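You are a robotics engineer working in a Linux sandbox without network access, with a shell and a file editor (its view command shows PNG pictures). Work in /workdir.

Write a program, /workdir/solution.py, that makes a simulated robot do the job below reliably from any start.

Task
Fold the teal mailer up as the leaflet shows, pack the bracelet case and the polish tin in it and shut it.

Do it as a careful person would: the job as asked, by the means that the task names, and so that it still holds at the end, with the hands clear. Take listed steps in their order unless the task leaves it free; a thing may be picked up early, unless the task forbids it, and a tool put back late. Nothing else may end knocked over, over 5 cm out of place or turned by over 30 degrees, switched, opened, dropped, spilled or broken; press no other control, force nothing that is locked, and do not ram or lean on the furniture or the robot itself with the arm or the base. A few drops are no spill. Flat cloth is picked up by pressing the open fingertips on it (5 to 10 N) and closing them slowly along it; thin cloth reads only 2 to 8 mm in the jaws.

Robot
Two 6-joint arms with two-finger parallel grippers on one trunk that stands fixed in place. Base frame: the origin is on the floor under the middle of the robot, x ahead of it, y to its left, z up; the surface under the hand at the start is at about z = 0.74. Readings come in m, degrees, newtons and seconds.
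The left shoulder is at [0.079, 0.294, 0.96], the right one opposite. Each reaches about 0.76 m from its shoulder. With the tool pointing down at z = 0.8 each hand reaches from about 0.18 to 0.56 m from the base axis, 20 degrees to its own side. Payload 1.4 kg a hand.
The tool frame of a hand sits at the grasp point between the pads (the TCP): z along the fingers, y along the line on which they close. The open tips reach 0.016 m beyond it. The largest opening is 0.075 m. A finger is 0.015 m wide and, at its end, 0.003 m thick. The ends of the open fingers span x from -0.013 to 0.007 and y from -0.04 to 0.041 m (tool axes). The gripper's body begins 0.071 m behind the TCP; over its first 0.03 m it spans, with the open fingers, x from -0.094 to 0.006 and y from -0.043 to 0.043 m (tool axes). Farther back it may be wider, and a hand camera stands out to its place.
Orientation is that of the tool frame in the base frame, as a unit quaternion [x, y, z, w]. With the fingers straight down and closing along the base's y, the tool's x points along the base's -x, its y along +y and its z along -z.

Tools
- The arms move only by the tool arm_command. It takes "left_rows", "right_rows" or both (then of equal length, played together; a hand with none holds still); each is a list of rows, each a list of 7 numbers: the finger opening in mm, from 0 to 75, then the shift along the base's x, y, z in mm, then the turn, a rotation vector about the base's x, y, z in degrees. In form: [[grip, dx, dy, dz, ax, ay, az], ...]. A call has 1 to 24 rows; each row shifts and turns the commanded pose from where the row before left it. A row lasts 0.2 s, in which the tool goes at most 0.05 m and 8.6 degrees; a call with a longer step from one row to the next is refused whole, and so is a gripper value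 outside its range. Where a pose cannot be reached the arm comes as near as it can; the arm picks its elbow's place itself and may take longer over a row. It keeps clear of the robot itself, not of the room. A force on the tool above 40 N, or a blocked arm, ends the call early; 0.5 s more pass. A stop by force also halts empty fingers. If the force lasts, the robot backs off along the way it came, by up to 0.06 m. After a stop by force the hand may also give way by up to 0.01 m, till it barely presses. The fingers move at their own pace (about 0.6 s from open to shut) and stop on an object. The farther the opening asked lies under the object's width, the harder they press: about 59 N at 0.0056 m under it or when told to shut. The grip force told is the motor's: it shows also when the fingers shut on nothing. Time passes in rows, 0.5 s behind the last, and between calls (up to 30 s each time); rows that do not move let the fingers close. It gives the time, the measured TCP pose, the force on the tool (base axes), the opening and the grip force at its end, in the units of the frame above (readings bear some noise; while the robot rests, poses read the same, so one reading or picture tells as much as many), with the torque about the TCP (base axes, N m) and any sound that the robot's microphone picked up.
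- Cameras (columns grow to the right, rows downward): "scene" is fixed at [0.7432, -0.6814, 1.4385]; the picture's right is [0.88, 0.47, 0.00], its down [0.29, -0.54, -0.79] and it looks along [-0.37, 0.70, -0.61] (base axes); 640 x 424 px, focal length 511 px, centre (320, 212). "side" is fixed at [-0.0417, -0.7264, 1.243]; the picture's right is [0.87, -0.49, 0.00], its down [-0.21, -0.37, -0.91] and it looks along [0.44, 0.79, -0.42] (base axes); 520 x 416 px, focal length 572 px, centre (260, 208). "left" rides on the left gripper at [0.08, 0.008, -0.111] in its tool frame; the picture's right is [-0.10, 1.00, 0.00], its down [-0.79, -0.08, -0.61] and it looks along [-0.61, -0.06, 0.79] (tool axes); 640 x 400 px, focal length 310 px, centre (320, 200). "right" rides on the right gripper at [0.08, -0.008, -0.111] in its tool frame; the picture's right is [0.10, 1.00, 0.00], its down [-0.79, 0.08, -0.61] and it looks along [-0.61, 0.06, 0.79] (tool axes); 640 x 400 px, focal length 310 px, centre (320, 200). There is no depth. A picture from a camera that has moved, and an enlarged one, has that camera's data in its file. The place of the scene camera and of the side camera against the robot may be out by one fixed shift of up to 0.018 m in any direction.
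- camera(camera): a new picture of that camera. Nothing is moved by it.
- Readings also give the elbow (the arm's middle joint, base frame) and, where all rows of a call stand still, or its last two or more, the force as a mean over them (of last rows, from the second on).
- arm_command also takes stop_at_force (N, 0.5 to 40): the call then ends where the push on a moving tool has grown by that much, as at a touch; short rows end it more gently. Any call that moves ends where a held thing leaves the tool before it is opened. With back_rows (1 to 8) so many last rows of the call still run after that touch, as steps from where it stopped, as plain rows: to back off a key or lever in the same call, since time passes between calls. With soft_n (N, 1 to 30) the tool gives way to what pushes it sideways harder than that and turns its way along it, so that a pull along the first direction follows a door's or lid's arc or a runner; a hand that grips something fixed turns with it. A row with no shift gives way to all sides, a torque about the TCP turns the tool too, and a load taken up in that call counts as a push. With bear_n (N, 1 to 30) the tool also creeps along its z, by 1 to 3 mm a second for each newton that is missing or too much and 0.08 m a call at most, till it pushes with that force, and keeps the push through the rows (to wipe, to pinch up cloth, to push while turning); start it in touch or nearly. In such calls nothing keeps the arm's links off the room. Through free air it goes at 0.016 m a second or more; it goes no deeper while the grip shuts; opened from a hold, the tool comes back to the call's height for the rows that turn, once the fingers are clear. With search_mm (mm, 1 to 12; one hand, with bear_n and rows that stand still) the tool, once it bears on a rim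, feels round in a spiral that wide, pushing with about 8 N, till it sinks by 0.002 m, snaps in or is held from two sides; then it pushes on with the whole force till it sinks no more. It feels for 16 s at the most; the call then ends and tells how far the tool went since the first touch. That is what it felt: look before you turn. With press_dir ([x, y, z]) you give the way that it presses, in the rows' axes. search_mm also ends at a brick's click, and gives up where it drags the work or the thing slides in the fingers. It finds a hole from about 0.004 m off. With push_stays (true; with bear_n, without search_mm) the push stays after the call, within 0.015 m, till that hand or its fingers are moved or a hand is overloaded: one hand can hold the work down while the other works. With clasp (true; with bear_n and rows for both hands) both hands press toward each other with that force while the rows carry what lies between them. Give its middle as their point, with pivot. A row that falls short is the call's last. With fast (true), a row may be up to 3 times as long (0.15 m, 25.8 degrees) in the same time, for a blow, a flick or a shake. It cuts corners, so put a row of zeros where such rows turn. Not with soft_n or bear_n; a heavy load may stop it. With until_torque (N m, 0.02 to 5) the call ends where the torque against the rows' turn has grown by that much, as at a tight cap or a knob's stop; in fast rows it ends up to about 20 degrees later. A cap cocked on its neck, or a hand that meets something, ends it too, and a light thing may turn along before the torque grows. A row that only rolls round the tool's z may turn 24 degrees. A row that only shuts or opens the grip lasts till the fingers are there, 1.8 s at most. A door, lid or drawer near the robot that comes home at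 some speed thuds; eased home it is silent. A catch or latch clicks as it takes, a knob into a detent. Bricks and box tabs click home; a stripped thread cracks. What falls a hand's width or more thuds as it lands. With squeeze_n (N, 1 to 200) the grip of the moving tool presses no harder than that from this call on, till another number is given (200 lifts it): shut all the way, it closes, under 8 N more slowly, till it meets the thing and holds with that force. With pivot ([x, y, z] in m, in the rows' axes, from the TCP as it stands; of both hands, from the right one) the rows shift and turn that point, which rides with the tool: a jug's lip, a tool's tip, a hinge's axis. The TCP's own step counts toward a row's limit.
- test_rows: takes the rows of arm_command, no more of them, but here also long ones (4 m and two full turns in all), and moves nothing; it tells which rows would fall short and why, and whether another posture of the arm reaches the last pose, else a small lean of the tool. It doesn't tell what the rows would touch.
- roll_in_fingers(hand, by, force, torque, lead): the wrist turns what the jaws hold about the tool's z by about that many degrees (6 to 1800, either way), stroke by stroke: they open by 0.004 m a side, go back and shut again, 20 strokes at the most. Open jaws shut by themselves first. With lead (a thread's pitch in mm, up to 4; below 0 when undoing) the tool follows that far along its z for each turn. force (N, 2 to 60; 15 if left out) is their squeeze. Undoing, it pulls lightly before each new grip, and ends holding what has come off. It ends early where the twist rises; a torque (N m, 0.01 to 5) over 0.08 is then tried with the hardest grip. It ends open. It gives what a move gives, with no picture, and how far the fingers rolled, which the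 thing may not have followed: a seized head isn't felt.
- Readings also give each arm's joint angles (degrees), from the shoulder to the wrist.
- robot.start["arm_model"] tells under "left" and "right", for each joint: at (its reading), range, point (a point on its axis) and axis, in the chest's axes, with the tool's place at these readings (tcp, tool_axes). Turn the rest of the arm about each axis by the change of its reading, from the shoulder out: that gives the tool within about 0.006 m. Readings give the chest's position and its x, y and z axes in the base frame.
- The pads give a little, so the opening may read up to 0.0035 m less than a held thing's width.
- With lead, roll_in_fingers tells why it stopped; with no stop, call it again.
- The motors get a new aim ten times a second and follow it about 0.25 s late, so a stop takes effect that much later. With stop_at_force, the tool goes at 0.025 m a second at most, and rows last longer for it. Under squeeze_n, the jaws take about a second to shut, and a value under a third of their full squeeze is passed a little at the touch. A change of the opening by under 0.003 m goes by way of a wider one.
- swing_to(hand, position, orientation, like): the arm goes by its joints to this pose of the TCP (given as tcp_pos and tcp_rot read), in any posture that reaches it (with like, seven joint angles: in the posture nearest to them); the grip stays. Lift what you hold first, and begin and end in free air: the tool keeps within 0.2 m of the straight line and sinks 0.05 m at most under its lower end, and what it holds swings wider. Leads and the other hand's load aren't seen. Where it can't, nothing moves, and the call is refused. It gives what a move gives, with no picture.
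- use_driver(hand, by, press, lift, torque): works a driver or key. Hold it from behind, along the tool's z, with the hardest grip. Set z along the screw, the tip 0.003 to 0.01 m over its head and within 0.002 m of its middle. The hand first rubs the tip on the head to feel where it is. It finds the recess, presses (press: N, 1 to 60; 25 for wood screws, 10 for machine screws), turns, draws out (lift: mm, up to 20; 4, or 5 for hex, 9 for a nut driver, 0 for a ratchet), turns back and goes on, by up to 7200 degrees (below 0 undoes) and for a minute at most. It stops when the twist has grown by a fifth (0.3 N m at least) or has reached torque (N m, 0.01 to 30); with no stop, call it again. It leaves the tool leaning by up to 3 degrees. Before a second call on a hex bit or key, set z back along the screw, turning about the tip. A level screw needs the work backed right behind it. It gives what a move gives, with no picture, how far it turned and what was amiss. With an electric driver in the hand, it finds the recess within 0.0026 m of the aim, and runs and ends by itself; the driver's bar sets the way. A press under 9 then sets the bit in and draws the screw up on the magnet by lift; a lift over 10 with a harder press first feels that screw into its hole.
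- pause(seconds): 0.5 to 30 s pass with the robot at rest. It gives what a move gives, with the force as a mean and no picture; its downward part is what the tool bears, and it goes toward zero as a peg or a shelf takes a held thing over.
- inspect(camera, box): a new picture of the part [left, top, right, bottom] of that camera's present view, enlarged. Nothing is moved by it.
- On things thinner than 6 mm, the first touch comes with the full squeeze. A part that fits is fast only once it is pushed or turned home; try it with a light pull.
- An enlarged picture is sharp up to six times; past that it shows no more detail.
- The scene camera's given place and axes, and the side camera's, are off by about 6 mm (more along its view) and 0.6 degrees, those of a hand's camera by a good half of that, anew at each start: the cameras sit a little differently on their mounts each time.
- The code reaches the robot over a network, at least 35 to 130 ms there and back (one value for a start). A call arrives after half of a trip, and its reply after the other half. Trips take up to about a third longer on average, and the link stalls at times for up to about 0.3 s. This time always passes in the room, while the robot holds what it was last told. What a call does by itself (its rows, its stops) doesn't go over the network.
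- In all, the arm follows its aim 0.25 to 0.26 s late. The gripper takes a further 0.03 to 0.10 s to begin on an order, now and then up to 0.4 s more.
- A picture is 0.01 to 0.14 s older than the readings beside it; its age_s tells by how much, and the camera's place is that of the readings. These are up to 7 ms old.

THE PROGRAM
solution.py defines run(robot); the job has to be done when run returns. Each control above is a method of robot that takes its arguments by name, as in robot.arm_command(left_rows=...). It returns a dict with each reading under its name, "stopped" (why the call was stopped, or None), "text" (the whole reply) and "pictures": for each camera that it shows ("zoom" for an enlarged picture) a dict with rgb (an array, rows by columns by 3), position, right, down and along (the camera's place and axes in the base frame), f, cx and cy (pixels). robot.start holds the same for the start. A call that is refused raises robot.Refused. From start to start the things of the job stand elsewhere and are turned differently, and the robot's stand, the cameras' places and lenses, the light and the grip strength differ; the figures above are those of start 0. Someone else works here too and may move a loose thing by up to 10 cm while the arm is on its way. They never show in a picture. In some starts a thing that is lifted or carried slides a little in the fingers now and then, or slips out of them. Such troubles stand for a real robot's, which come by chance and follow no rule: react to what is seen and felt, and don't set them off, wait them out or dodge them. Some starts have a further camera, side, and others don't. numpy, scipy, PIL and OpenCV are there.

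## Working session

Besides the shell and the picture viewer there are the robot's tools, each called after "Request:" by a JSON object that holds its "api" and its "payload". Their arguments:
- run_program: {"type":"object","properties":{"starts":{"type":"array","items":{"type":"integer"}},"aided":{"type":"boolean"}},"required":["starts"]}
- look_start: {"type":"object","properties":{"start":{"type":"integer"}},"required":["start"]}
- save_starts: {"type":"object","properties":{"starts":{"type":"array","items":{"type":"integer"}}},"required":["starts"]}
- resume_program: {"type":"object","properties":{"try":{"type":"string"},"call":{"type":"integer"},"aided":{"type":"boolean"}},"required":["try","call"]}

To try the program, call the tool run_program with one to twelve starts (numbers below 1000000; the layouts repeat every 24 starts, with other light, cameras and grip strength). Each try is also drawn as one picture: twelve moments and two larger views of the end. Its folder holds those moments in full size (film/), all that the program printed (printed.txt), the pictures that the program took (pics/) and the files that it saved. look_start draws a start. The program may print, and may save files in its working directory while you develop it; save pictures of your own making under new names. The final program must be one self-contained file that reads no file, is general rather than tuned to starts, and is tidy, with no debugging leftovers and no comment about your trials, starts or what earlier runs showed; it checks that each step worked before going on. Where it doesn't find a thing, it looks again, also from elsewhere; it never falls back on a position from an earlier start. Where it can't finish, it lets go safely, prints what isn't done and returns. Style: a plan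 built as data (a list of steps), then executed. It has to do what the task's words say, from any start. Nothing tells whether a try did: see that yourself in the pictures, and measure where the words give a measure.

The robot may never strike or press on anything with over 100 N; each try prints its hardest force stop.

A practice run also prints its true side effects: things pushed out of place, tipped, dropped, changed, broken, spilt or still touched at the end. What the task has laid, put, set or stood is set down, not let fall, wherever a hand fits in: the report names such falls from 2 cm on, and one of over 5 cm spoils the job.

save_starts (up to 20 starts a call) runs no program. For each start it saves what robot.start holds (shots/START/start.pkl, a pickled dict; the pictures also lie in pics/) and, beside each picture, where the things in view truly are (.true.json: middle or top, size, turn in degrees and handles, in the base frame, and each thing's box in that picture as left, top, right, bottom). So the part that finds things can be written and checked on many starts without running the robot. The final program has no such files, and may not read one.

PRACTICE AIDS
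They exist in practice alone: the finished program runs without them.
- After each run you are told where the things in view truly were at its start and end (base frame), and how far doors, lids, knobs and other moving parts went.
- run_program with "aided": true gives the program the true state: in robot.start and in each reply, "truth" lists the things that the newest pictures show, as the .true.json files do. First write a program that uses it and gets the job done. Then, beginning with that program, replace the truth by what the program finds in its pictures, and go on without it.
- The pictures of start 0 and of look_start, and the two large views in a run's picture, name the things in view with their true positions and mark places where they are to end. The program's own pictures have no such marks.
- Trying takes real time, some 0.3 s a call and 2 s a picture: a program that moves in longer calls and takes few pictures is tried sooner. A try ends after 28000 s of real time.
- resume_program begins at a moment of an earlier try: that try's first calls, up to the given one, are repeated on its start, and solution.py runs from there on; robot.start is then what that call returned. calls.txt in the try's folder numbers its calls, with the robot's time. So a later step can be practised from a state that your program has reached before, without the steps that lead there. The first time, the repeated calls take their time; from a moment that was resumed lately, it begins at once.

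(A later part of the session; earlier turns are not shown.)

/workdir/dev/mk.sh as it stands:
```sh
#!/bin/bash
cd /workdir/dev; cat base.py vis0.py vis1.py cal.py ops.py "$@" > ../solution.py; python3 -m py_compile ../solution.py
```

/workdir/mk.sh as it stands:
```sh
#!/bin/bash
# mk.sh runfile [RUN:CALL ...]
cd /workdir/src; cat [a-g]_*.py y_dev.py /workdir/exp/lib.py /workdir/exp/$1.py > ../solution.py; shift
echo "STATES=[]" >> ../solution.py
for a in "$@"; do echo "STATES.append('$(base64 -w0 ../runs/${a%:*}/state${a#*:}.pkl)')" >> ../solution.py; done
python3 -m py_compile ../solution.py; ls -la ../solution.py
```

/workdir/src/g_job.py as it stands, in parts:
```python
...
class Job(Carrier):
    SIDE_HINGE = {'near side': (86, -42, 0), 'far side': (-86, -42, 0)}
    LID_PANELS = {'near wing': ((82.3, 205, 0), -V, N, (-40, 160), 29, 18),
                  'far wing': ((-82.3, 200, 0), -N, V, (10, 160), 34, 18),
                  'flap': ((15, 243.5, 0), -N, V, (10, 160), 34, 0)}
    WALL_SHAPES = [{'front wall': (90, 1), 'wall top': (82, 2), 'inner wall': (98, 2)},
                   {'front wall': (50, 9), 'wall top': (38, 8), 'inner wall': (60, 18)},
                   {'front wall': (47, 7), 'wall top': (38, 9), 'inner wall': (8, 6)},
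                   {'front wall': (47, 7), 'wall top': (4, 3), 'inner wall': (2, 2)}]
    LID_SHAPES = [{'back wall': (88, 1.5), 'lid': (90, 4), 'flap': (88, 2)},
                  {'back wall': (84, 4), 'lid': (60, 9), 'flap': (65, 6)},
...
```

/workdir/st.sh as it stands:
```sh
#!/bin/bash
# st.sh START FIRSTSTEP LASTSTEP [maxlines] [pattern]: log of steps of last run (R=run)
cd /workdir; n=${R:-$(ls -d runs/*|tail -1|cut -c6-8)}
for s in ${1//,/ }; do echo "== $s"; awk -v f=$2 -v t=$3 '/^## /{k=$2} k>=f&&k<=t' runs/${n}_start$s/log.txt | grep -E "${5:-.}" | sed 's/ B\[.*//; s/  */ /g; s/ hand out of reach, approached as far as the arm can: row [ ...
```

```bash
cd /workdir; sed -n 278,342p src/e_ops.py; cat src/b_robot.py
```

```text
    def grasp_wall(self, arm, name, v, bulk, pitch):
        """Shut the fingers on a side wall; returns the tool's pose there."""
        out = outward(name)

        def at(grip, angle=None):
            angle = self.state[name] if angle is None else angle
            return way(hand((86 + 40 * cosd(angle)) * out + v * V + 28 * Z, bulk, lean(bulk, pitch)), grip)
        self.approach(arm, at(40), 60, squeeze_n=200)
        self.move({arm: [at(40)]})
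        self.settle(arm, at(40))
        self.shift(arm, grip=0, rows=1, squeeze_n=40)
        self.shift(arm, rows=2)
        if not 0.2 < arm.width < 5:
            raise Trouble(f'the fingers did not take the {name}')
        return at(0, 90)[0]

    def hoist(self, arm, wall, pose, bends, holder=None):
        """Lift the tray by its gripped wall while the first panel named stays on the table; the creases bend by so much."""
        name, angles = next(iter(bends)), self.state['creases']
        change = np.array([bends.get(crease, 0) for crease in CREASES])
        lying, held = (list(PANELS).index(n) for n in (name, wall))

        def wall_frame(part):
            frames = CARD.frames(np.eye(4), angles + part * change)
            return inv(frames[lying]) @ frames[held]
        start = CARD.frames(np.eye(4), angles)[lying]
        points = [way(start @ wall_frame(part) @ inv(start @ wall_frame(0)) @ pose, 0) for part in np.linspace(0, 1, 11)]
        self.move({arm: points})
        self.settle(arm, points[-1])
        self.wait(4)
        self.peek('hoisted', arm, half=300)  #dev
        held_fast = arm.width > 0.2
        if holder:
            self.rise(holder, 90)
        self.move({arm: points[::-1]})
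        self.disturb(5)
        self.state.loosen(wall, 3)
        self.state.expect(name, 0.6 * bends[name] - 6, 99)
        if not held_fast:
            raise Trouble(f'the {wall} slipped from the fingers')

    def let_go(self, arm):
        self.shift(arm, grip=40, rows=3, squeeze_n=200)
        self.rise(arm, 90)
        self.disturb(6)
        for name in ('near side', 'far side'):
            self.state.loosen(name, 4)

    def ear(self, arm, name, peak):
        """Push an ear round with a fingertip near the table, the hand leaning outward."""
        out, along = outward(PANELS[name][0]), outward(name)

        def at(angle, height=6, clear=0, opening=32, push=0):
            roll, yaw = np.interp(angle, [60, 110], [7, 0]), np.interp(angle, [0, 60], [30 if out[0] > 0 else 10, 35])
            (ear, face), (line, normal) = ((along * cosd(a) - out * sind(a), out * cosd(a) + along * sind(a)) for a in (angle, yaw))
            spot = 86 * out + 62.2 * along + Z * height + ear * np.interp(angle, [30, 110], [55, 45])
            spot = spot + face * (1 + clear + np.interp(angle - yaw, [0, 60, 120], [0, 8, 7]))
            return way(hand(spot, -line, lean(-line, 32) - normal * sind(roll), normal, opening), opening, face * push)
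        start = self.state[name] - 4
        outside = (start, 6, 24, 55) if start < 30 else (start, 6, 12)
        self.approach(arm, at(*outside), 75, squeeze_n=200)
        self.move({arm: [at(*outside)]})
        self.settle(arm, at(*outside))
        self.move({arm: [at(a, push=np.interp(a, [0, 10, 80, 130], [0, 5, 4, 1])) for a in steps(start, peak, 10.5)]})
        self.settle(arm, at(peak))
# ---------------------------------------------------------------- the robot

class Trouble(Exception):
    """A step could not be done."""


class Bump(Trouble):
    """A move was stopped by force."""


class Arm:
    JOINTS = [0, 1, 3, 4, 5, 6]
    STIFFNESS = np.array([70, 70, 70, 35, 10, 10.0])
    EASY_RANGE = np.array([[-140, -80, 36, -83, 10, -113], [160, 110, 141, 83, 170, 113]])

    def __init__(self, name, start):
        model = start['arm_model'][name]
        chest = frame(np.array(start['chest axes']).T, np.array(start['chest position']) * 1000)
        self.name, self.side = name, 1 if name == 'left' else -1
        self.zero = np.array(model['at'])[self.JOINTS]
        self.points = apply(chest, np.array(model['point'])[self.JOINTS] * 1000)
        self.axes = unit(np.array(model['axis'])[self.JOINTS] @ chest[:3, :3].T)
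        self.read(start)
        self.home, self.command, self.grip = self.pose.copy(), self.pose.copy(), 75.0
        self.easy_joints, self.shoulder = self.joints, self.points[0]
        self.lens_shift, self.load = np.zeros(3), None

    def read(self, reply):
        def get(key):
            return np.array(reply[f'{self.name}_{key}'])
        self.pose = frame(Rotation.from_quat(get('tcp_rot')).as_matrix(), get('tcp_pos') * 1000)
        self.joints = get('joint angles')[self.JOINTS]
        self.force, self.torque = get('wrist_force'), get('wrist_torque')
        self.width, self.squeeze = float(get('width')) * 1000, float(get('grasp_force'))

    def chain(self, joints):
        """Tool pose, joint axes and points on them at these joint angles."""
        M, axes, points = np.eye(4), [], []
        for axis, point, turn in zip(self.axes, self.points, joints - self.zero):
            axes.append(M[:3, :3] @ axis)
            points.append(apply(M, point))
            M = M @ about(point, axis * turn)
        return M @ self.home, np.array(axes), np.array(points)

    def solve(self, goal, joints):
        """Joint angles for a tool pose, and whether they reach it."""
        for _ in range(30):
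            M, axes, points = self.chain(joints)
            error = np.r_[goal[:3, 3] - M[:3, 3], 200 * cv2.Rodrigues(goal[:3, :3] @ M[:3, :3].T)[0].ravel()]
            if np.abs(error).max() < 0.05:
                break
            J = np.c_[np.cross(axes, M[:3, 3] - points), 200 * axes].T
            step = np.degrees(np.linalg.solve(J.T @ J + 25 * np.eye(6), J.T @ error))
            joints = joints + step * min(1, 25 / np.abs(step).max())
        return joints, np.abs(error).max() < 1

    def margin(self, *poses):
        """Degrees that the joints have to spare at the worst of these tool poses."""
        least, joints = np.inf, self.easy_joints
        for pose in poses:
            joints, reached = self.solve(pose, joints)
            if not reached:
                return -90.0
            least = min(least, (joints - self.EASY_RANGE[0]).min(), (self.EASY_RANGE[1] - joints).min())
        return least


class Link:
    """Calls to the robot; keeps the arms' readings and commanded poses."""

    def __init__(self, robot):
        self.robot = robot
        self.arms = {name: Arm(name, robot.start) for name in ('left', 'right')}
        self.text, self.clicks = '', 0

    def call(self, control, **arguments):
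        reply = getattr(self.robot, control)(**arguments)
        if 'left_tcp_pos' in reply:
            self.text = reply['text']
            self.clicks += sum(line.count('click') for line in self.text.splitlines() if line.startswith('heard'))
            for arm in self.arms.values():
                arm.read(reply)
        return reply

    def picture(self, camera, box=None):
        if box is None:
            reply = self.call('camera', camera=camera)
        else:
            reply = self.call('inspect', camera=camera, box=[int(b) for b in box])
        return View(next(iter(reply['pictures'].values())))

    def follow(self, ways, step=35, turn=8, **options):
        """Lead each arm through its list of (commanded pose, opening); what cannot be reached is skipped."""
        paths, setbacks = {arm: self.divide(arm, way, step, turn) for arm, way in ways.items()}, 0
        while any(paths.values()) and setbacks < 4:
            count = min(24, max(map(len, paths.values())))
            parts = {arm: (path + (path[-1:] or [(arm.command, arm.grip)]) * count)[:count] for arm, path in paths.items()}
            paths = {arm: path[count:] for arm, path in paths.items()}
            if not self.play(parts, options):
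                paths = {arm: self.divide(arm, self.remainder(arm, parts[arm]) + path, step, turn) for arm, path in paths.items()}
                setbacks += 1

    @staticmethod
    def distance(A, B, step, turn):
        return max(np.linalg.norm(B[:3, 3] - A[:3, 3]) / step, np.linalg.norm(rotvec(B[:3, :3] @ A[:3, :3].T)) / turn)

    def divide(self, arm, way, step, turn):
        path, last, grip = [], arm.command, arm.grip
        for pose, opening in way:
            count = int(self.distance(last, pose, step, turn)) + 1
            spin, shift = rotvec(pose[:3, :3] @ last[:3, :3].T), pose[:3, 3] - last[:3, 3]
            for s in np.arange(1, count + 1) / count:
                path.append((about(last[:3, 3], s * spin, s * shift) @ last, grip + s * (opening - grip)))
            last, grip = pose, opening
        return path

    def remainder(self, arm, part):
        reached = int(np.argmin([self.distance(arm.command, pose, 1, 0.3) for pose, _ in part]))
        return part[min(reached + 2 * ('out of reach' in self.text), len(part) - 1):]

    def play(self, parts, options):
        """One call; False if it ended early without a bump."""
        rows = {}
        for arm, part in parts.items():
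            rows[arm.name + '_rows'] = [
                [float(x) for x in (np.clip(grip, 0, 75), *(B[:3, 3] - A[:3, 3]), *rotvec(B[:3, :3] @ A[:3, :3].T))]
                for A, (B, grip) in zip([arm.command] + [pose for pose, _ in part], part)]
        stopped = self.call('arm_command', **rows, **options)['stopped']
        short, whole = 'out of reach' in self.text, True
        for arm, part in parts.items():
            arm.command, arm.grip = part[-1]
            if stopped or short and self.distance(arm.command, arm.pose, 14, 4) > 1:
                arm.command, whole = arm.pose.copy(), False
        if stopped and 'left the tool' not in stopped and 'stop_at_force' not in options:
            raise Bump(stopped)
        return whole or 'stop_at_force' in options
```

```bash
cd /workdir; sed -i "s/(-40, 160), 29, 18)/(-40, 160), 26, 0)/" src/g_job.py; ./mk.sh b
```

```text
-rw-r--r-- 1 agent agent 101500 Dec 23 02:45 ../solution.py
```

Request:
{"api": "run_program", "payload": {"starts": [2,3,15,18,19,21], "aided": true}}

```text
start 2: the program ran to its end; ended at 759 s after 576 calls; force stops 0; side effects: none; picture: runs/073_start2/film.png
truly, at the start (base frame, m): teal mailer middle [0.498, 0.006, 0.741], turned 172.0 degrees; bracelet case middle [0.462, 0.305, 0.748], turned 80.0 degrees; teal mailer inside top [0.497, 0.005, 0.742], turned 172.0 degrees; polish tin middle [0.323, -0.316, 0.748], turned -149.0 degrees; teal mailer right back ear middle [0.372, -0.069, 0.741], turned to 0.0 degrees (shut 90.0, open 0.0); teal mailer right lid wing middle [0.369, -0.164, 0.741], turned to 0.0 degrees (shut 90.0, open 0.0); teal mailer right side middle [0.384, 0.022, 0.741], turned to -0.0 degrees (shut 90.0, open 0.0);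 teal mailer back wall middle [0.484, -0.086, 0.741], turned to -0.0 degrees (shut 90.0, open 0.0); teal mailer lid middle [0.472, -0.175, 0.741], turned to -0.0 degrees (shut 90.0, open 0.0); teal mailer lid flap middle [0.46, -0.259, 0.741], turned to -0.0 degrees (shut 90.0, open 0.0); teal mailer right front ear middle [0.397, 0.113, 0.741], turned to -0.0 degrees (shut 90.0, open 0.0); teal mailer left lid wing middle [0.574, -0.193, 0.741], turned to 0.0 degrees (shut 90.0, open 0.0); teal mailer front wall middle [0.511, 0.098, 0.741], turned to -0.0 degrees (shut 90.0, open 0.0); teal mailer left back ear middle [0.598, -0.101, 0.741], turned to 0.0 degrees (shut 90.0, open 0.0); teal mailer wall top middle [0.515, 0.129, 0.741], turned to -0.0 degrees (shut 90.0, open 0.0); teal mailer left side middle [0.611, -0.01, 0.741], turned to -0.0 degrees (shut 90.0, open 0.0)
truly, at the end (base frame, m): teal mailer middle [0.343, 0.129, 0.741], turned -158.0 degrees; bracelet case middle [0.367, 0.357, 0.748], turned 0.0 degrees; teal mailer inside top [0.343, 0.128, 0.742], turned -158.0 degrees; polish tin middle [0.375, 0.438, 0.748], turned -98.0 degrees; teal mailer lid middle [0.41, -0.036, 0.774], turned to -0.3 degrees (shut 90.0, open 0.0); teal mailer right lid wing middle [0.336, -0.064, 0.795], turned to 98.4 degrees (shut 90.0, open 0.0); teal mailer lid flap middle [0.441, -0.112, 0.797], turned to 0.3 degrees (shut 90.0, open 0.0); teal mailer back wall middle [0.378, 0.044, 0.749], turned to 16.3 degrees (shut 90.0, open 0.0); teal mailer left lid wing middle [0.506, 0.002, 0.781], turned to 16.2 degrees (shut 90.0, open 0.0); teal mailer right back ear middle [0.314, 0.049, 0.77], turned to 89.4 degrees (shut 90.0, open 0.0); teal mailer left back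 ear middle [0.419, 0.093, 0.77], turned to 90.4 degrees (shut 90.0, open 0.0); teal mailer right side middle [0.263, 0.096, 0.77], turned to 89.2 degrees (shut 90.0, open 0.0); teal mailer left side middle [0.423, 0.161, 0.77], turned to 89.1 degrees (shut 90.0, open 0.0); teal mailer wall top middle [0.319, 0.187, 0.798], turned to 88.6 degrees (shut 90.0, open 0.0); teal mailer inner wall middle [0.32, 0.184, 0.77], turned to 90.7 degrees (shut 90.0, open 0.0); teal mailer front wall middle [0.318, 0.189, 0.77], turned to 89.5 degrees (shut 90.0, open 0.0)
truly, parts that move: teal mailer right back ear turns from 90 (shut) to 0 (open) degrees: 0 at the start, -9.7 to 154.9 on the way, 89.4 at the end; teal mailer right lid wing turns from 90 (shut) to 0 (open) degrees: 0 at the start, -1.2 to 166.9 on the way, 98.4 at the end; teal mailer right side turns from 90 (shut) to 0 (open) degrees: -0 at the start, -0.1 to 145.5 on the way, 89.2 at the end; teal mailer back wall turns from 90 (shut) to 0 (open) degrees: -0 at the start, -2.1 to 44.2 on the way, 16.3 at the end; teal mailer lid turns from 90 (shut) to 0 (open) degrees: -0 at the start, -0.8 to 7.7 on the way, -0.3 at the end; teal mailer lid flap turns from 90 (shut) to 0 (open) degrees: -0 at the start, -0 to 0.5 on the way, 0.3 at the end; teal mailer right front ear turns from 90 (shut) to 0 (open) degrees: -0 at the start, -9.5 to 146.6 on the way, 89.6 at the end; teal mailer left lid wing turns from 90 (shut) to 0 (open) degrees: 0 at the start, 0 to 31.6 on the way, 16.2 at the end
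FAILED 17 fold the far wing it did not take

start 3: the program ran to its end; ended at 623 s after 499 calls; force stops 0; side effects: none; picture: runs/073_start3/film.png
truly, at the start (base frame, m): teal mailer middle [0.488, -0.144, 0.741], turned 168.0 degrees; bracelet case middle [0.516, 0.311, 0.748], turned -57.0 degrees; teal mailer inside top [0.488, -0.145, 0.742], turned 168.0 degrees; polish tin middle [0.368, -0.356, 0.75], turned -71.0 degrees; teal mailer right back ear middle [0.357, -0.21, 0.741], turned to 0.0 degrees (shut 90.0, open 0.0); teal mailer right lid wing middle [0.348, -0.304, 0.741], turned to 0.0 degrees (shut 90.0, open 0.0); teal mailer right side middle [0.376, -0.12, 0.741], turned to 0.0 degrees (shut 90.0, open 0.0); teal mailer lid middle [0.45, -0.322, 0.741], turned to -0.0 degrees (shut 90.0, open 0.0); teal mailer back wall middle [0.469, -0.235, 0.741], turned to -0.0 degrees (shut 90.0, open 0.0); teal mailer lid flap middle [0.433, -0.406, 0.741], turned to 0.0 degrees (shut 90.0, open 0.0); teal mailer right front ear middle [0.395, -0.03, 0.741], turned to 0.0 degrees (shut 90.0, open 0.0); teal mailer left lid wing middle [0.551, -0.347, 0.741], turned to 0.0 degrees (shut 90.0, open 0.0); teal mailer left back ear middle [0.581, -0.257, 0.741], turned to -0.0 degrees (shut 90.0, open 0.0); teal mailer front wall middle [0.507, -0.052, 0.741], turned to -0.0 degrees (shut 90.0, open 0.0); teal mailer left side middle [0.6, -0.167, 0.741], turned to -0.0 degrees (shut 90.0, open 0.0); teal mailer wall top middle [0.514, -0.022, 0.741], turned to -0.0 degrees (shut 90.0, open 0.0)
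truly, at the end (base frame, m): teal mailer middle [0.482, -0.086, 0.741], turned -154.0 degrees; bracelet case middle [0.389, 0.352, 0.748], turned 0.0 degrees; teal mailer inside top [0.483, -0.087, 0.742], turned -154.0 degrees; polish tin middle [0.364, 0.433, 0.748], turned -15.0 degrees; teal mailer right lid wing middle [0.471, -0.299, 0.741], turned to 0.5 degrees (shut 90.0, open 0.0); teal mailer right back ear middle [0.456, -0.168, 0.772], turned to 89.5 degrees (shut 90.0, open 0.0); teal mailer right side middle [0.402, -0.125, 0.769], turned to 83.8 degrees (shut 90.0, open 0.0); teal mailer lid middle [0.563, -0.25, 0.741], turned to -0.0 degrees (shut 90.0, open 0.0); teal mailer back wall middle [0.523, -0.17, 0.741], turned to -0.0 degrees (shut 90.0, open 0.0); teal mailer lid flap middle [0.6, -0.327, 0.741], turned to 0.3 degrees (shut 90.0, open 0.0); teal mailer right front ear middle [0.401, -0.057, 0.772], turned to 91.8 degrees (shut 90.0, open 0.0); teal mailer left back ear middle [0.564, -0.116, 0.772], turned to 87.5 degrees (shut 90.0, open 0.0); teal mailer inner wall middle [0.425, 0.029, 0.79], turned to 39.6 degrees (shut 90.0, open 0.0); teal mailer wall top middle [0.429, 0.022, 0.761], turned to 18.7 degrees (shut 90.0, open 0.0); teal mailer left lid wing middle [0.657, -0.207, 0.745], turned to 11.0 degrees (shut 90.0, open 0.0); teal mailer front wall middle [0.442, -0.004, 0.75], turned to 19.1 degrees (shut 90.0, open 0.0)
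truly, parts that move: teal mailer right back ear turns from 90 (shut) to 0 (open) degrees: 0 at the start, -6.6 to 156.7 on the way, 89.5 at the end; teal mailer right lid wing turns from 90 (shut) to 0 (open) degrees: 0 at the start, 0 to 0.8 on the way, 0.5 at the end; teal mailer right side turns from 90 (shut) to 0 (open) degrees: 0 at the start, -0.1 to 143.9 on the way, 83.8 at the end; teal mailer lid turns from 90 (shut) to 0 (open) degrees: -0 at the start, -0.2 to 7.8 on the way, -0 at the end; teal mailer back wall turns from 90 (shut) to 0 (open) degrees: -0 at the start, -2.1 to 5 on the way, -0 at the end; teal mailer lid flap turns from 90 (shut) to 0 (open) degrees: 0 at the start, 0 to 0.6 on the way, 0.3 at the end; teal mailer right front ear turns from 90 (shut) to 0 (open) degrees: 0 at the start, -6.5 to 161.7 on the way, 91.8 at the end; teal mailer left lid wing turns from 90 (shut) to 0 (open) degrees: 0 at the start, 0 to 25.5 on the way, 11 at the end
FAILED 14 click the tabs home the fingers do not hold the double wall

start 15: the program ran to its end; ended at 929 s after 710 calls; force stops 0; side effects: none; picture: runs/073_start15/film.png
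truly, at the start (base frame, m): teal mailer middle [0.464, -0.172, 0.741], turned 0.0 degrees; bracelet case middle [0.431, 0.302, 0.748], turned -16.0 degrees; teal mailer inside top [0.464, -0.171, 0.742], turned 0.0 degrees; polish tin middle [0.495, -0.39, 0.748], turned -136.0 degrees; copper face plate middle [0.5, -0.7, 0.747], turned -90.0 degrees; straight brass ray middle [0.392, -0.847, 0.745], turned 86.0 degrees; wavy copper ray middle [0.441, -0.852, 0.745], turned 89.0 degrees; teal mailer inner wall middle [0.463, -0.327, 0.741], turned to -0.0 degrees (shut 90.0, open 0.0); teal mailer left front ear middle [0.349, -0.263, 0.741], turned to -0.0 degrees (shut 90.0, open 0.0); teal mailer wall top middle [0.463, -0.296, 0.741], turned to -0.0 degrees (shut 90.0, open 0.0); straight brass ray middle [0.495, -0.847, 0.745], turned 88.0 degrees; teal mailer front wall middle [0.463, -0.265, 0.741], turned to -0.0 degrees (shut 90.0, open 0.0); teal mailer lid flap middle [0.466, 0.096, 0.741], turned to -0.0 degrees (shut 90.0, open 0.0); straight brass ray middle [0.547, -0.847, 0.745], turned 87.0 degrees
truly, at the end (base frame, m): teal mailer middle [0.364, -0.272, 0.741], turned -8.0 degrees; bracelet case middle [0.37, -0.256, 0.75], turned -8.0 degrees; teal mailer inside top [0.364, -0.271, 0.742], turned -8.0 degrees; polish tin middle [0.358, -0.301, 0.75], turned -42.0 degrees; teal mailer wall top middle [0.356, -0.334, 0.798], turned to 88.6 degrees (shut 90.0, open 0.0); teal mailer inner wall middle [0.356, -0.331, 0.77], turned to 90.7 degrees (shut 90.0, open 0.0); teal mailer front wall middle [0.356, -0.336, 0.77], turned to 89.5 degrees (shut 90.0, open 0.0); teal mailer right front ear middle [0.411, -0.341, 0.769], turned to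 89.6 degrees (shut 90.0, open 0.0); teal mailer left side middle [0.28, -0.26, 0.77], turned to 91.3 degrees (shut 90.0, open 0.0); teal mailer right side middle [0.449, -0.283, 0.77], turned to 91.3 degrees (shut 90.0, open 0.0); teal mailer left back ear middle [0.317, -0.202, 0.769], turned to 88.5 degrees (shut 90.0, open 0.0); teal mailer left lid wing middle [0.303, -0.144, 0.839], turned to 101.9 degrees (shut 90.0, open 0.0); teal mailer right back ear middle [0.428, -0.219, 0.769], turned to 93.4 degrees (shut 90.0, open 0.0); teal mailer lid flap middle [0.384, -0.127, 0.905], turned to 53.2 degrees (shut 90.0, open 0.0); teal mailer lid middle [0.382, -0.137, 0.828], turned to 36.0 degrees (shut 90.0, open 0.0); teal mailer right lid wing middle [0.457, -0.165, 0.839], turned to 102.0 degrees (shut 90.0, open 0.0)
truly, parts that move: teal mailer inner wall turns from 90 (shut) to 0 (open) degrees: -0 at the start, -0 to 104.8 on the way, 90.7 at the end; teal mailer left front ear turns from 90 (shut) to 0 (open) degrees: -0 at the start, -2.7 to 157.8 on the way, 90 at the end; teal mailer wall top turns from 90 (shut) to 0 (open) degrees: -0 at the start, -0 to 97.1 on the way, 88.6 at the end; teal mailer front wall turns from 90 (shut) to 0 (open) degrees: -0 at the start, -0.3 to 90.6 on the way, 89.5 at the end; teal mailer lid flap turns from 90 (shut) to 0 (open) degrees: -0 at the start, -0 to 115.5 on the way, 53.2 at the end; teal mailer left lid wing turns from 90 (shut) to 0 (open) degrees: 0 at the start, -2.4 to 172 on the way, 101.9 at the end; teal mailer lid turns from 90 (shut) to 0 (open) degrees: -0 at the start, -1.1 to 84.9 on the way, 36 at the end; teal mailer left back ear turns from 90 (shut) to 0 (open) degrees: 0 at the start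, -2.9 to 148.4 on the way, 88.5 at the end
FAILED 23 press the lid shut it did not take

start 18: the program ran to its end; ended at 465 s after 327 calls; force stops 1, the hardest at 40 N; side effects: none; picture: runs/073_start18/film.png
truly, at the start (base frame, m): teal mailer middle [0.34, 0.12, 0.741], turned 167.0 degrees; bracelet case middle [0.352, 0.353, 0.748], turned 166.0 degrees; teal mailer inside top [0.339, 0.119, 0.742], turned 167.0 degrees; polish tin middle [0.365, -0.271, 0.748], turned -178.0 degrees; teal mailer lid middle [0.299, -0.058, 0.741], turned to -0.0 degrees (shut 90.0, open 0.0); teal mailer front wall middle [0.36, 0.211, 0.741], turned to -0.0 degrees (shut 90.0, open 0.0); teal mailer wall top middle [0.367, 0.241, 0.741], turned to -0.0 degrees (shut 90.0, open 0.0); teal mailer right lid wing middle [0.197, -0.038, 0.741], turned to 0.0 degrees (shut 90.0, open 0.0); teal mailer inner wall middle [0.374, 0.271, 0.741], turned to -0.0 degrees (shut 90.0, open 0.0); teal mailer right front ear middle [0.248, 0.235, 0.741], turned to -0.0 degrees (shut 90.0, open 0.0); teal mailer lid flap middle [0.28, -0.141, 0.741], turned to -0.0 degrees (shut 90.0, open 0.0); teal mailer back wall middle [0.319, 0.03, 0.741], turned to -0.0 degrees (shut 90.0, open 0.0); teal mailer right back ear middle [0.208, 0.056, 0.741], turned to 0.0 degrees (shut 90.0, open 0.0); teal mailer right side middle [0.228, 0.146, 0.741], turned to -0.0 degrees (shut 90.0, open 0.0); teal mailer left lid wing middle [0.4, -0.084, 0.741], turned to 0.0 degrees (shut 90.0, open 0.0); teal mailer left front ear middle [0.471, 0.184, 0.741], turned to -0.0 degrees (shut 90.0, open 0.0)
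truly, at the end (base frame, m): teal mailer middle [0.351, 0.099, 0.741], turned 161.0 degrees; bracelet case middle [0.352, 0.353, 0.748], turned 166.0 degrees; teal mailer inside top [0.351, 0.098, 0.742], turned 161.0 degrees; polish tin middle [0.38, 0.432, 0.748], turned -136.0 degrees; teal mailer inner wall middle [0.402, 0.245, 0.741], turned to -0.0 degrees (shut 90.0, open 0.0); teal mailer right front ear middle [0.308, 0.178, 0.777], turned to 93.2 degrees (shut 90.0, open 0.0); teal mailer wall top middle [0.392, 0.216, 0.741], turned to 0.7 degrees (shut 90.0, open 0.0); teal mailer front wall middle [0.382, 0.187, 0.741], turned to -0.0 degrees (shut 90.0, open 0.0); teal mailer left front ear middle [0.428, 0.138, 0.772], turned to 90.1 degrees (shut 90.0, open 0.0); teal mailer right side middle [0.262, 0.13, 0.768], turned to 72.1 degrees (shut 90.0, open 0.0); teal mailer lid flap middle [0.263, -0.154, 0.741], turned to 0.4 degrees (shut 90.0, open 0.0); teal mailer left lid wing middle [0.388, -0.111, 0.741], turned to 1.1 degrees (shut 90.0, open 0.0); teal mailer left side middle [0.435, 0.07, 0.769], turned to 84.1 degrees (shut 90.0, open 0.0); teal mailer right back ear middle [0.268, 0.062, 0.777], turned to 89.2 degrees (shut 90.0, open 0.0); copper face plate middle [0.35, -0.6, 0.747], turned -90.0 degrees; teal mailer lid middle [0.291, -0.073, 0.741], turned to 0.0 degrees (shut 90.0, open 0.0)
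truly, parts that move: teal mailer lid turns from 90 (shut) to 0 (open) degrees: -0 at the start, -0.2 to 6.2 on the way, 0 at the end; teal mailer front wall turns from 90 (shut) to 0 (open) degrees: -0 at the start, -0.2 to 0.3 on the way, -0 at the end; teal mailer wall top turns from 90 (shut) to 0 (open) degrees: -0 at the start, -0 to 1 on the way, 0.7 at the end; teal mailer right lid wing turns from 90 (shut) to 0 (open) degrees: 0 at the start, 0 to 0.7 on the way, 0.5 at the end; teal mailer inner wall turns from 90 (shut) to 0 (open) degrees: -0 at the start, -0 to -0 on the way, -0 at the end; teal mailer right front ear turns from 90 (shut) to 0 (open) degrees: -0 at the start, -4.3 to 159.1 on the way, 93.2 at the end; teal mailer lid flap turns from 90 (shut) to 0 (open) degrees: -0 at the start, -0 to 0.6 on the way, 0.4 at the end; teal mailer back wall turns from 90 (shut) to 0 (open) degrees: -0 at the start, -0.4 to 14.5 on the way, 0 at the end
FAILED 9 fold the far back ear in the right hand did not get to its place

start 19: the program ran to its end; ended at 620 s after 501 calls; force stops 0; side effects: none; picture: runs/073_start19/film.png
truly, at the start (base frame, m): teal mailer middle [0.336, -0.018, 0.741], turned 28.0 degrees; bracelet case middle [0.529, 0.441, 0.748], turned -48.0 degrees; teal mailer inside top [0.336, -0.017, 0.742], turned 28.0 degrees; polish tin middle [0.295, -0.328, 0.748], turned 140.0 degrees; teal mailer right lid wing middle [0.342, 0.195, 0.741], turned to 0.0 degrees (shut 90.0, open 0.0); teal mailer front wall middle [0.38, -0.1, 0.741], turned to -0.0 degrees (shut 90.0, open 0.0); teal mailer left front ear middle [0.278, -0.152, 0.741], turned to -0.0 degrees (shut 90.0, open 0.0); teal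 mailer wall top middle [0.394, -0.128, 0.741], turned to -0.0 degrees (shut 90.0, open 0.0); teal mailer left side middle [0.235, -0.071, 0.741], turned to -0.0 degrees (shut 90.0, open 0.0); teal mailer right back ear middle [0.395, 0.116, 0.741], turned to 0.0 degrees (shut 90.0, open 0.0); teal mailer lid middle [0.252, 0.144, 0.741], turned to -0.0 degrees (shut 90.0, open 0.0); teal mailer inner wall middle [0.408, -0.155, 0.741], turned to -0.0 degrees (shut 90.0, open 0.0); teal mailer back wall middle [0.293, 0.065, 0.741], turned to -0.0 degrees (shut 90.0, open 0.0); teal mailer lid flap middle [0.212, 0.219, 0.741], turned to 0.0 degrees (shut 90.0, open 0.0); teal mailer left back ear middle [0.193, 0.01, 0.741], turned to 0.0 degrees (shut 90.0, open 0.0); teal mailer right front ear middle [0.48, -0.046, 0.741], turned to -0.0 degrees (shut 90.0, open 0.0)
truly, at the end (base frame, m): teal mailer middle [0.488, 0.18, 0.741], turned -31.0 degrees; bracelet case middle [0.427, -0.35, 0.748], turned -1.0 degrees; teal mailer inside top [0.489, 0.181, 0.742], turned -31.0 degrees; polish tin middle [0.295, -0.328, 0.748], turned 140.0 degrees; teal mailer left side middle [0.412, 0.226, 0.77], turned to 84.9 degrees (shut 90.0, open 0.0); teal mailer left back ear middle [0.47, 0.265, 0.772], turned to 88.1 degrees (shut 90.0, open 0.0); teal mailer left lid wing middle [0.495, 0.393, 0.741], turned to 0.3 degrees (shut 90.0, open 0.0); teal mailer left front ear middle [0.404, 0.156, 0.772], turned to 87.1 degrees (shut 90.0, open 0.0); teal mailer back wall middle [0.536, 0.26, 0.741], turned to -0.1 degrees (shut 90.0, open 0.0); teal mailer lid middle [0.582, 0.337, 0.741], turned to -0.0 degrees (shut 90.0, open 0.0); teal mailer right back ear middle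 [0.574, 0.204, 0.774], turned to 85.4 degrees (shut 90.0, open 0.0); teal mailer front wall middle [0.44, 0.101, 0.747], turned to 11.2 degrees (shut 90.0, open 0.0); teal mailer inner wall middle [0.416, 0.061, 0.779], turned to -0.9 degrees (shut 90.0, open 0.0); copper face plate middle [0.4, -0.6, 0.747], turned -90.0 degrees; teal mailer wall top middle [0.425, 0.076, 0.754], turned to 45.7 degrees (shut 90.0, open 0.0); teal mailer right front ear middle [0.508, 0.094, 0.773], turned to 87.4 degrees (shut 90.0, open 0.0)
truly, parts that move: teal mailer right lid wing turns from 90 (shut) to 0 (open) degrees: 0 at the start, 0 to 9 on the way, 1.1 at the end; teal mailer front wall turns from 90 (shut) to 0 (open) degrees: -0 at the start, -0.2 to 90.7 on the way, 11.2 at the end; teal mailer left front ear turns from 90 (shut) to 0 (open) degrees: -0 at the start, -9.6 to 150.1 on the way, 87.1 at the end; teal mailer wall top turns from 90 (shut) to 0 (open) degrees: -0 at the start, -0 to 102.5 on the way, 45.7 at the end; teal mailer left side turns from 90 (shut) to 0 (open) degrees: -0 at the start, -0 to 145.6 on the way, 84.9 at the end; teal mailer right back ear turns from 90 (shut) to 0 (open) degrees: 0 at the start, -3.6 to 148.7 on the way, 85.4 at the end; teal mailer lid turns from 90 (shut) to 0 (open) degrees: -0 at the start, -0.3 to 5.9 on the way, -0 at the end; teal mailer inner wall turns from 90 (shut) to 0 (open) degrees: -0 at the start, -6.9 to 15.5 on the way, -0.9 at the end
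FAILED 14 click the tabs home the fingers do not hold the double wall

start 21: the program ran to its end; ended at 626 s after 504 calls; force stops 0; side effects: none; picture: runs/073_start21/film.png
truly, at the start (base frame, m): teal mailer middle [0.383, -0.03, 0.741], turned -144.0 degrees; bracelet case middle [0.354, 0.333, 0.748], turned -7.0 degrees; teal mailer inside top [0.384, -0.031, 0.742], turned -144.0 degrees; polish tin middle [0.476, -0.294, 0.75], turned 5.0 degrees; teal mailer inner wall middle [0.293, 0.095, 0.741], turned to -0.0 degrees (shut 90.0, open 0.0); teal mailer wall top middle [0.311, 0.071, 0.741], turned to -0.0 degrees (shut 90.0, open 0.0); teal mailer front wall middle [0.329, 0.045, 0.741], turned to -0.0 degrees (shut 90.0, open 0.0); teal mailer left front ear middle [0.423, 0.111, 0.741], turned to -0.0 degrees (shut 90.0, open 0.0); teal mailer right front ear middle [0.237, -0.022, 0.741], turned to -0.0 degrees (shut 90.0, open 0.0); teal mailer left side middle [0.476, 0.036, 0.741], turned to -0.0 degrees (shut 90.0, open 0.0); teal mailer right side middle [0.29, -0.097, 0.741], turned to 0.0 degrees (shut 90.0, open 0.0); teal mailer back wall middle [0.437, -0.106, 0.741], turned to 0.0 degrees (shut 90.0, open 0.0); copper face plate middle [0.4, -0.65, 0.747], turned -90.0 degrees; teal mailer left back ear middle [0.529, -0.038, 0.741], turned to -0.0 degrees (shut 90.0, open 0.0); teal mailer right back ear middle [0.343, -0.171, 0.741], turned to 0.0 degrees (shut 90.0, open 0.0); teal mailer right lid wing middle [0.407, -0.242, 0.741], turned to 0.0 degrees (shut 90.0, open 0.0)
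truly, at the end (base frame, m): teal mailer middle [0.404, -0.121, 0.741], turned -177.0 degrees; bracelet case middle [0.354, 0.333, 0.748], turned -7.0 degrees; teal mailer inside top [0.404, -0.122, 0.742], turned -177.0 degrees; polish tin middle [0.39, 0.417, 0.748], turned 44.0 degrees; teal mailer right lid wing middle [0.311, -0.313, 0.741], turned to 0.3 degrees (shut 90.0, open 0.0); teal mailer lid middle [0.414, -0.303, 0.741], turned to 0.0 degrees (shut 90.0, open 0.0); teal mailer lid flap middle [0.419, -0.388, 0.741], turned to 0.4 degrees (shut 90.0, open 0.0); teal mailer right back ear middle [0.349, -0.187, 0.771], turned to 88.7 degrees (shut 90.0, open 0.0); teal mailer back wall middle [0.409, -0.214, 0.741], turned to -0.0 degrees (shut 90.0, open 0.0); teal mailer left back ear middle [0.468, -0.179, 0.773], turned to 90.5 degrees (shut 90.0, open 0.0); teal mailer left lid wing middle [0.518, -0.301, 0.741], turned to 1.1 degrees (shut 90.0, open 0.0); teal mailer right side middle [0.316, -0.126, 0.77], turned to 86.4 degrees (shut 90.0, open 0.0); teal mailer left side middle [0.493, -0.116, 0.769], turned to 82.8 degrees (shut 90.0, open 0.0); teal mailer right front ear middle [0.342, -0.061, 0.771], turned to 87.4 degrees (shut 90.0, open 0.0); teal mailer left front ear middle [0.46, -0.055, 0.773], turned to 89.6 degrees (shut 90.0, open 0.0); teal mailer inner wall middle [0.397, -0.01, 0.787], turned to 9.6 degrees (shut 90.0, open 0.0)
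truly, parts that move: teal mailer inner wall turns from 90 (shut) to 0 (open) degrees: -0 at the start, -0 to 22.5 on the way, 9.6 at the end; teal mailer wall top turns from 90 (shut) to 0 (open) degrees: -0 at the start, -0.3 to 153.7 on the way, 83.8 at the end; teal mailer front wall turns from 90 (shut) to 0 (open) degrees: -0 at the start, -0.1 to 90.4 on the way, 14.5 at the end; teal mailer left front ear turns from 90 (shut) to 0 (open) degrees: -0 at the start, -3.3 to 152.8 on the way, 89.6 at the end; teal mailer right front ear turns from 90 (shut) to 0 (open) degrees: -0 at the start, -11 to 149.2 on the way, 87.4 at the end; teal mailer left side turns from 90 (shut) to 0 (open) degrees: -0 at the start, -0 to 140.7 on the way, 82.8 at the end; teal mailer right side turns from 90 (shut) to 0 (open) degrees: 0 at the start, 0 to 146.2 on the way, 86.4 at the end; teal mailer back wall turns from 90 (shut) to 0 (open) degrees: 0 at the start, -2.2 to 14.3 on the way, -0 at the end
FAILED 14 click the tabs home the fingers do not hold the double wall
```

```bash
cd /workdir; ./st.sh 2,3,19,21 11 14 45
```

```text
== 2
## 11 fold the front wall up t=356
266 left 0.86 fw=20/22~1 fw=12/-0~0
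273 >> up iw=5 wt=6 fw=90 nfe=90 ffe=91 F [-0 -1 -1] tip [ -0 -64 95] w 0.0
275 left 0.88 wt=1/-0~0 iw=1/-0~0 nfe=87/85~0 ffe=88/87~0 fw=12/-0~0
 scan fw 47.5 true 49.3 margin 3.6
276 scene 0.79 fw=12/-0~0
 scan fw 47.5 true 49.3 margin 3.6
277 side 0.83 fw=12/-0~0
 scan fw 37.5 true 49.3 margin 0.1
278 right 0.52 fw=12/-0~0
 scan fw 37.5 true 49.3 margin 0.1
280 left 0.76 fw=12/-0~0
 scan fw 37.5 true 49.3 margin 1.6
287 left 0.63 fw=48/38~0 fw=12/-0~0
294 >> up iw=3 wt=4 fw=90 nfe=90 ffe=91 F [ 0 -1 0] tip [ -0 -64 96] w 0.0
296 left 0.84 wt=1/-0~0 iw=1/-0~0 nfe=87/85~0 ffe=88/87~0 fw=12/-0~0
 scan fw 52.5 true 50.4 margin 14.6
saved 297 t 412.0
## 12 crease the wall top t=412
300 left 0.73 fw=50/53~0
306 >> g72_14_3 iw=9 wt=9 fw=66 F [ 1 -2 4] tip [ -2 -88 85] w 1.5
308 >> g80_28_8 iw=15 wt=53 fw=39 F [ 4 -3 2] tip [ -3 -68 69] w 1.5
310 >> g76_44_8 wt=72 fw=30 F [ 4 -6 3] tip [ -2 -59 61] w 1.5
312 >> g60_68_5 wt=82 fw=27 F [-3 2 2] tip [ -1 -65 58] w 1.5
314 >> g42_90_4 wt=95 fw=20 F [ 1 -0 2] tip [ -0 -78 50] w 1.5
319 scene 0.88 fw=39/39~2 wt=53/38~9 iw=3/8~6
320 side 0.75 wt=53/43~5 iw=3/12~5
321 left 0.77 wt=53/42~5 iw=3/13~5
322 scene 0.86 fw=39/47~7 wt=53/4~3
323 side 0.70 fw=39/57~2 wt=53/6~3
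324 left 0.75 fw=39/57~2 wt=53/6~3
 shapes [239.4 230.9]
saved 324 t 439.0
## 13 roll the inner wall over the ears t=439
330 left 0.93 wt=53/42~4 iw=3/13~5 fw=12/-0~0
334 >> c62_58_42 wt=56 fw=61 F [-1 0 -1] tip [ 2 -97 72] w 55.1
336 >> c79_75_36 wt=76 iw=7 fw=72 ffe=92 F [ 2 -1 2] tip [ -1 -66 61] w 51.5
338 >> c84_92_24 fw=86 nfe=98 ffe=115 fs=82 F [ 6 -0 8] tip [ -4 -59 53] w 37.8
340 >> c85_108_22 wt=86 iw=10 fw=90 nfe=97 ffe=122 fs=91 ns=89 F [ 3 -2 9] tip [ -3 -56 48] w 33.5
344 >> c86_122_38 F [ 4 -5 11] tip [ -6 -51 49] w 42.7
346 >> c87_142_45 F [ 2 -4 16] tip [ -7 -43 54] w 36.5
saved 346 t 469.2
## 14 click the tabs home t=469
349 >> pinched iw=1 fw=88 ffe=104 nfe=91 fs=88 F [-0 1 18] tip [-11 -50 60] w 0.3
!! trouble the fingers do not hold the double wall
== 3
## 11 fold the front wall up t=396
290 left 0.96 fw=20/23~0 wt=1/-4~2 fw=11/-1~0
297 >> up iw=4 wt=5 fw=90 ffe=90 F [ 2 -1 0] tip [ -1 -64 98] w 0.0
299 left 0.88 wt=1/-4~2 iw=1/1~2 fw=11/-1~0
 scan fw 50.0 true 49.0 margin 16.4
saved 300 t 424.5
## 12 crease the wall top t=424
303 left 0.81 fw=49/49~0 wt=1/-4~2
309 >> g72_14_3 iw=6 wt=6 fw=72 ffe=89 F [ 2 -3 -0] tip [ 1 -84 85] w 1.1
311 >> g80_28_8 iw=12 wt=14 fw=81 F [ 3 -4 9] tip [ 0 -63 85] w 1.1
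313 >> g76_44_8 wt=39 fw=70 F [ 2 -5 6] tip [ 1 -67 80] w 1.1
315 >> g60_68_5 wt=62 fw=55 F [ 2 -4 4] tip [ 1 -76 73] w 1.1
317 >> g42_90_4 wt=83 fw=37 F [-4 2 2] tip [ 2 -85 61] w 1.1
322 scene 0.92 fw=48/50~3 wt=47/45~5 iw=1/-0~4
323 side 0.77 fw=48/52~3 iw=1/-3~4
324 left 0.79 wt=47/53~3 iw=1/-4~3
325 scene 0.67 fw=48/54~3 wt=47/4~3
326 side 0.76 fw=48/55~3 wt=47/4~3
327 left 0.73 wt=47/5~3
 shapes [247.8 215.5]
saved 327 t 452.5
## 13 roll the inner wall over the ears t=452
333 left 0.96 wt=47/52~3 iw=1/-3~3 fw=11/-0~0
337 >> c62_58_42 wt=51 fw=67 F [-1 -0 -1] tip [ 4 -93 74] w 54.7
339 >> c79_75_36 wt=66 iw=5 fw=82 ffe=97 F [-0 -1 0] tip [ 1 -61 63] w 51.6
341 >> c84_92_24 wt=75 iw=8 fw=91 nfe=99 ffe=117 fs=84 F [-1 0 4] tip [ -1 -54 53] w 37.5
343 >> c85_108_22 wt=84 iw=13 fs=91 ns=89 F [ 2 -4 10] tip [ -1 -55 49] w 32.9
347 >> c86_122_38 ffe=114 F [ 1 -4 10] tip [ -3 -46 49] w 41.7
349 >> c87_142_45 iw=14 F [ 1 -4 15] tip [ -4 -40 53] w 37.0
saved 349 t 484.6
## 14 click the tabs home t=485
352 >> pinched wt=-8 iw=137 ffe=96 nfe=93 F [-1 -1 16] tip [ -5 -49 53] w 12.8
!! trouble the fingers do not hold the double wall
360 scene 0.00 wt=42/82~2 iw=118/98~2 nfe=90/90~2 fs=89/90~2 ffe=90/90~2
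361 side 0.00 wt=42/82~2 iw=118/98~2
362 scene 0.00 fw=89/50~9
363 side 0.00 fw=89/50~9
364 scene 0.00 fw=89/47~7 iw=118/8~6
365 side 0.00 fw=89/47~7 iw=118/8~6
366 scene 0.00 fw=89/47~7 wt=42/4~3 iw=118/2~2
367 side 0.00 fw=89/47~7 wt=42/4~3 iw=118/2~2
 shapes [0 0 0 0]
368 scene 0.00 wt=42/82~2 iw=118/98~2
369 side 0.00 wt=42/82~2 iw=118/98~2
 search 0.6 [ 0 338 368]
== 19
## 11 fold the front wall up t=372
270 right 0.93 fw=20/20~0
276 >> up iw=4 wt=5 fw=90 nfe=90 ffe=90 F [ 0 -1 -1] tip [ 0 -64 95] w 0.2
278 right 0.83 wt=1/0~0 iw=1/0~0
 scan fw 45.0 true 48.7 margin 3.3
279 scene 0.82
 scan fw 45.0 true 48.7 margin 4.8
280 side 0.87
 scan fw 45.0 true 48.7 margin 8.4
saved 281 t 401.0
## 12 crease the wall top t=401
284 right 0.79 fw=48/45~3
290 >> g72_14_3 iw=11 wt=11 fw=63 F [ 4 -4 3] tip [ -2 -87 85] w 1.1
292 >> g80_28_8 iw=16 wt=56 fw=36 F [ 3 -5 3] tip [ -2 -63 69] w 1.1
294 >> g76_44_8 wt=75 fw=29 F [ 2 -5 2] tip [ -1 -58 62] w 1.1
296 >> g60_68_5 wt=83 fw=26 F [ 5 -6 3] tip [ -1 -63 59] w 1.3
298 >> g42_90_4 wt=97 fw=18 F [ 2 -1 2] tip [ 1 -78 50] w 1.3
303 scene 0.74 fw=38/40~2 wt=55/42~6 iw=4/10~5
304 side 0.93 wt=55/43~4 iw=4/15~5
305 right 0.86 wt=55/46~3 iw=4/12~4
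306 scene 0.00 fw=38/47~7 wt=55/4~3
307 side 0.90 fw=38/43~1 wt=55/2~3
308 right 0.80 wt=55/7~2
 shapes [253.1 169.8]
saved 308 t 429.2
## 13 roll the inner wall over the ears t=429
314 right 0.89 wt=55/46~3 iw=4/12~4
318 >> c62_58_42 wt=59 fw=60 F [-1 -1 -2] tip [ 3 -95 72] w 55.0
320 >> c79_75_36 wt=77 iw=7 fw=72 ffe=94 F [ 2 -1 2] tip [ -0 -63 61] w 51.8
322 >> c84_92_24 wt=79 fw=85 nfe=93 ffe=116 fs=82 F [ 2 -1 5] tip [ -2 -56 54] w 37.8
324 >> c85_108_22 wt=87 iw=10 fw=88 nfe=95 ffe=123 fs=91 ns=89 F [ 2 -3 10] tip [ -2 -55 49] w 34.0
328 >> c86_122_38 F [ 5 -4 10] tip [ -5 -44 51] w 42.2
330 >> c87_142_45 F [-3 -2 20] tip [ -7 -38 56] w 36.2
saved 330 t 459.9
## 14 click the tabs home t=460
333 >> pinched wt=88 iw=2 ffe=102 nfe=89 fs=88 F [-1 -0 20] tip [-10 -44 60] w 0.0
!! trouble the fingers do not hold the double wall
341 scene 0.00 fw=50/90~1 wt=56/82~2 iw=3/98~2 ffe=89/90~2
342 side 0.69 fw=50/90~1 wt=56/82~2 iw=3/98~1
343 scene 0.51 wt=56/38~8
344 side 0.62 fw=50/46~0 wt=56/34~8
345 scene 0.00 wt=56/38~9 iw=3/8~6
346 side 0.86 wt=56/42~6 iw=3/11~5
347 scene 0.00 wt=56/4~3
348 side 0.77 fw=50/41~2 wt=56/3~3
== 21
## 11 fold the front wall up t=397
288 left 0.90 fw=19/20~0 wt=1/-5~2
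295 >> up iw=4 wt=5 fw=90 nfe=90 ffe=91 F [ 0 -2 -0] tip [ 0 -64 96] w 0.0
297 left 0.78 wt=1/-5~2 iw=1/4~2 nfe=88/87~0
 scan fw 45.0 true 49.3 margin 7.4
saved 298 t 426.5
## 12 crease the wall top t=426
301 left 0.83 fw=49/45~3 wt=1/-5~2
307 >> g72_14_3 iw=11 wt=11 fw=63 F [ 4 -4 3] tip [ 1 -88 83] w 1.3
309 >> g80_28_8 iw=15 wt=56 fw=35 F [ 4 -6 3] tip [ -4 -63 67] w 1.3
311 >> g76_44_8 wt=73 fw=30 F [ 1 -2 2] tip [ -1 -57 62] w 1.3
313 >> g60_68_5 wt=84 fw=26 F [ 3 -5 2] tip [ 1 -64 58] w 1.3
315 >> g42_90_4 wt=97 fw=18 F [ 1 -3 2] tip [ 2 -77 49] w 1.3
320 scene 0.95 fw=38/45~6 wt=54/46~6 iw=3/2~5
321 side 0.70
322 left 0.85
323 scene 0.00 fw=38/47~7 wt=54/4~3
324 side 0.00 fw=38/47~7 wt=54/4~3
325 left 0.80 wt=54/4~3
 shapes [250.9 80.4]
saved 325 t 454.5
## 13 roll the inner wall over the ears t=454
331 left 0.85 iw=3/-1~4
334 >> c62_58_42 wt=59 fw=60 F [-4 1 -1] tip [ 4 -96 71] w 54.9
336 >> c79_75_36 wt=76 iw=7 fw=74 ffe=97 F [ 2 -1 1] tip [ 3 -63 60] w 51.7
338 >> c84_92_24 wt=79 iw=8 fw=87 nfe=91 ffe=121 fs=83 F [ 2 -1 5] tip [ 1 -56 52] w 37.3
340 >> c85_108_22 wt=85 fw=90 nfe=93 ffe=129 fs=91 F [ 6 -4 11] tip [ 1 -55 49] w 33.2
344 >> c86_122_38 F [ 3 -6 13] tip [ -5 -42 50] w 41.7
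346 >> c87_142_45 F [ 1 -5 18] tip [ -5 -36 55] w 36.8
saved 346 t 484.6
## 14 click the tabs home t=485
349 >> pinched wt=87 iw=1 nfe=92 ffe=111 fs=88 F [ 1 0 21] tip [ -9 -41 60] w 0.0
!! trouble the fingers do not hold the double wall
357 scene 0.00 fw=51/90~1 wt=56/82~2 iw=4/98~2 nfe=88/90~2 ffe=89/90~2
358 side 0.00 fw=51/90~1 wt=56/82~2 iw=4/98~2
359 scene 0.00 wt=56/38~8
360 side 0.00 wt=56/38~8
361 scene 0.00 fw=51/47~7 wt=56/38~9 iw=4/8~6
362 side 0.49 fw=51/64~4 wt=56/35~6
363 scene 0.00 fw=51/47~7 wt=56/4~3
364 side 0.00 fw=51/47~7 wt=56/4~3
 shapes [ 0 0 48.6 0 ]
 resync left 56.1 6.5
371 left 0.50 fw=51/63~1 wt=56/34~5 ns=87/90~2 fs=84/85~1
375 >> c62_58_42 F [ 1 -0 0] tip [ -1 -91 76] w 54.7
```

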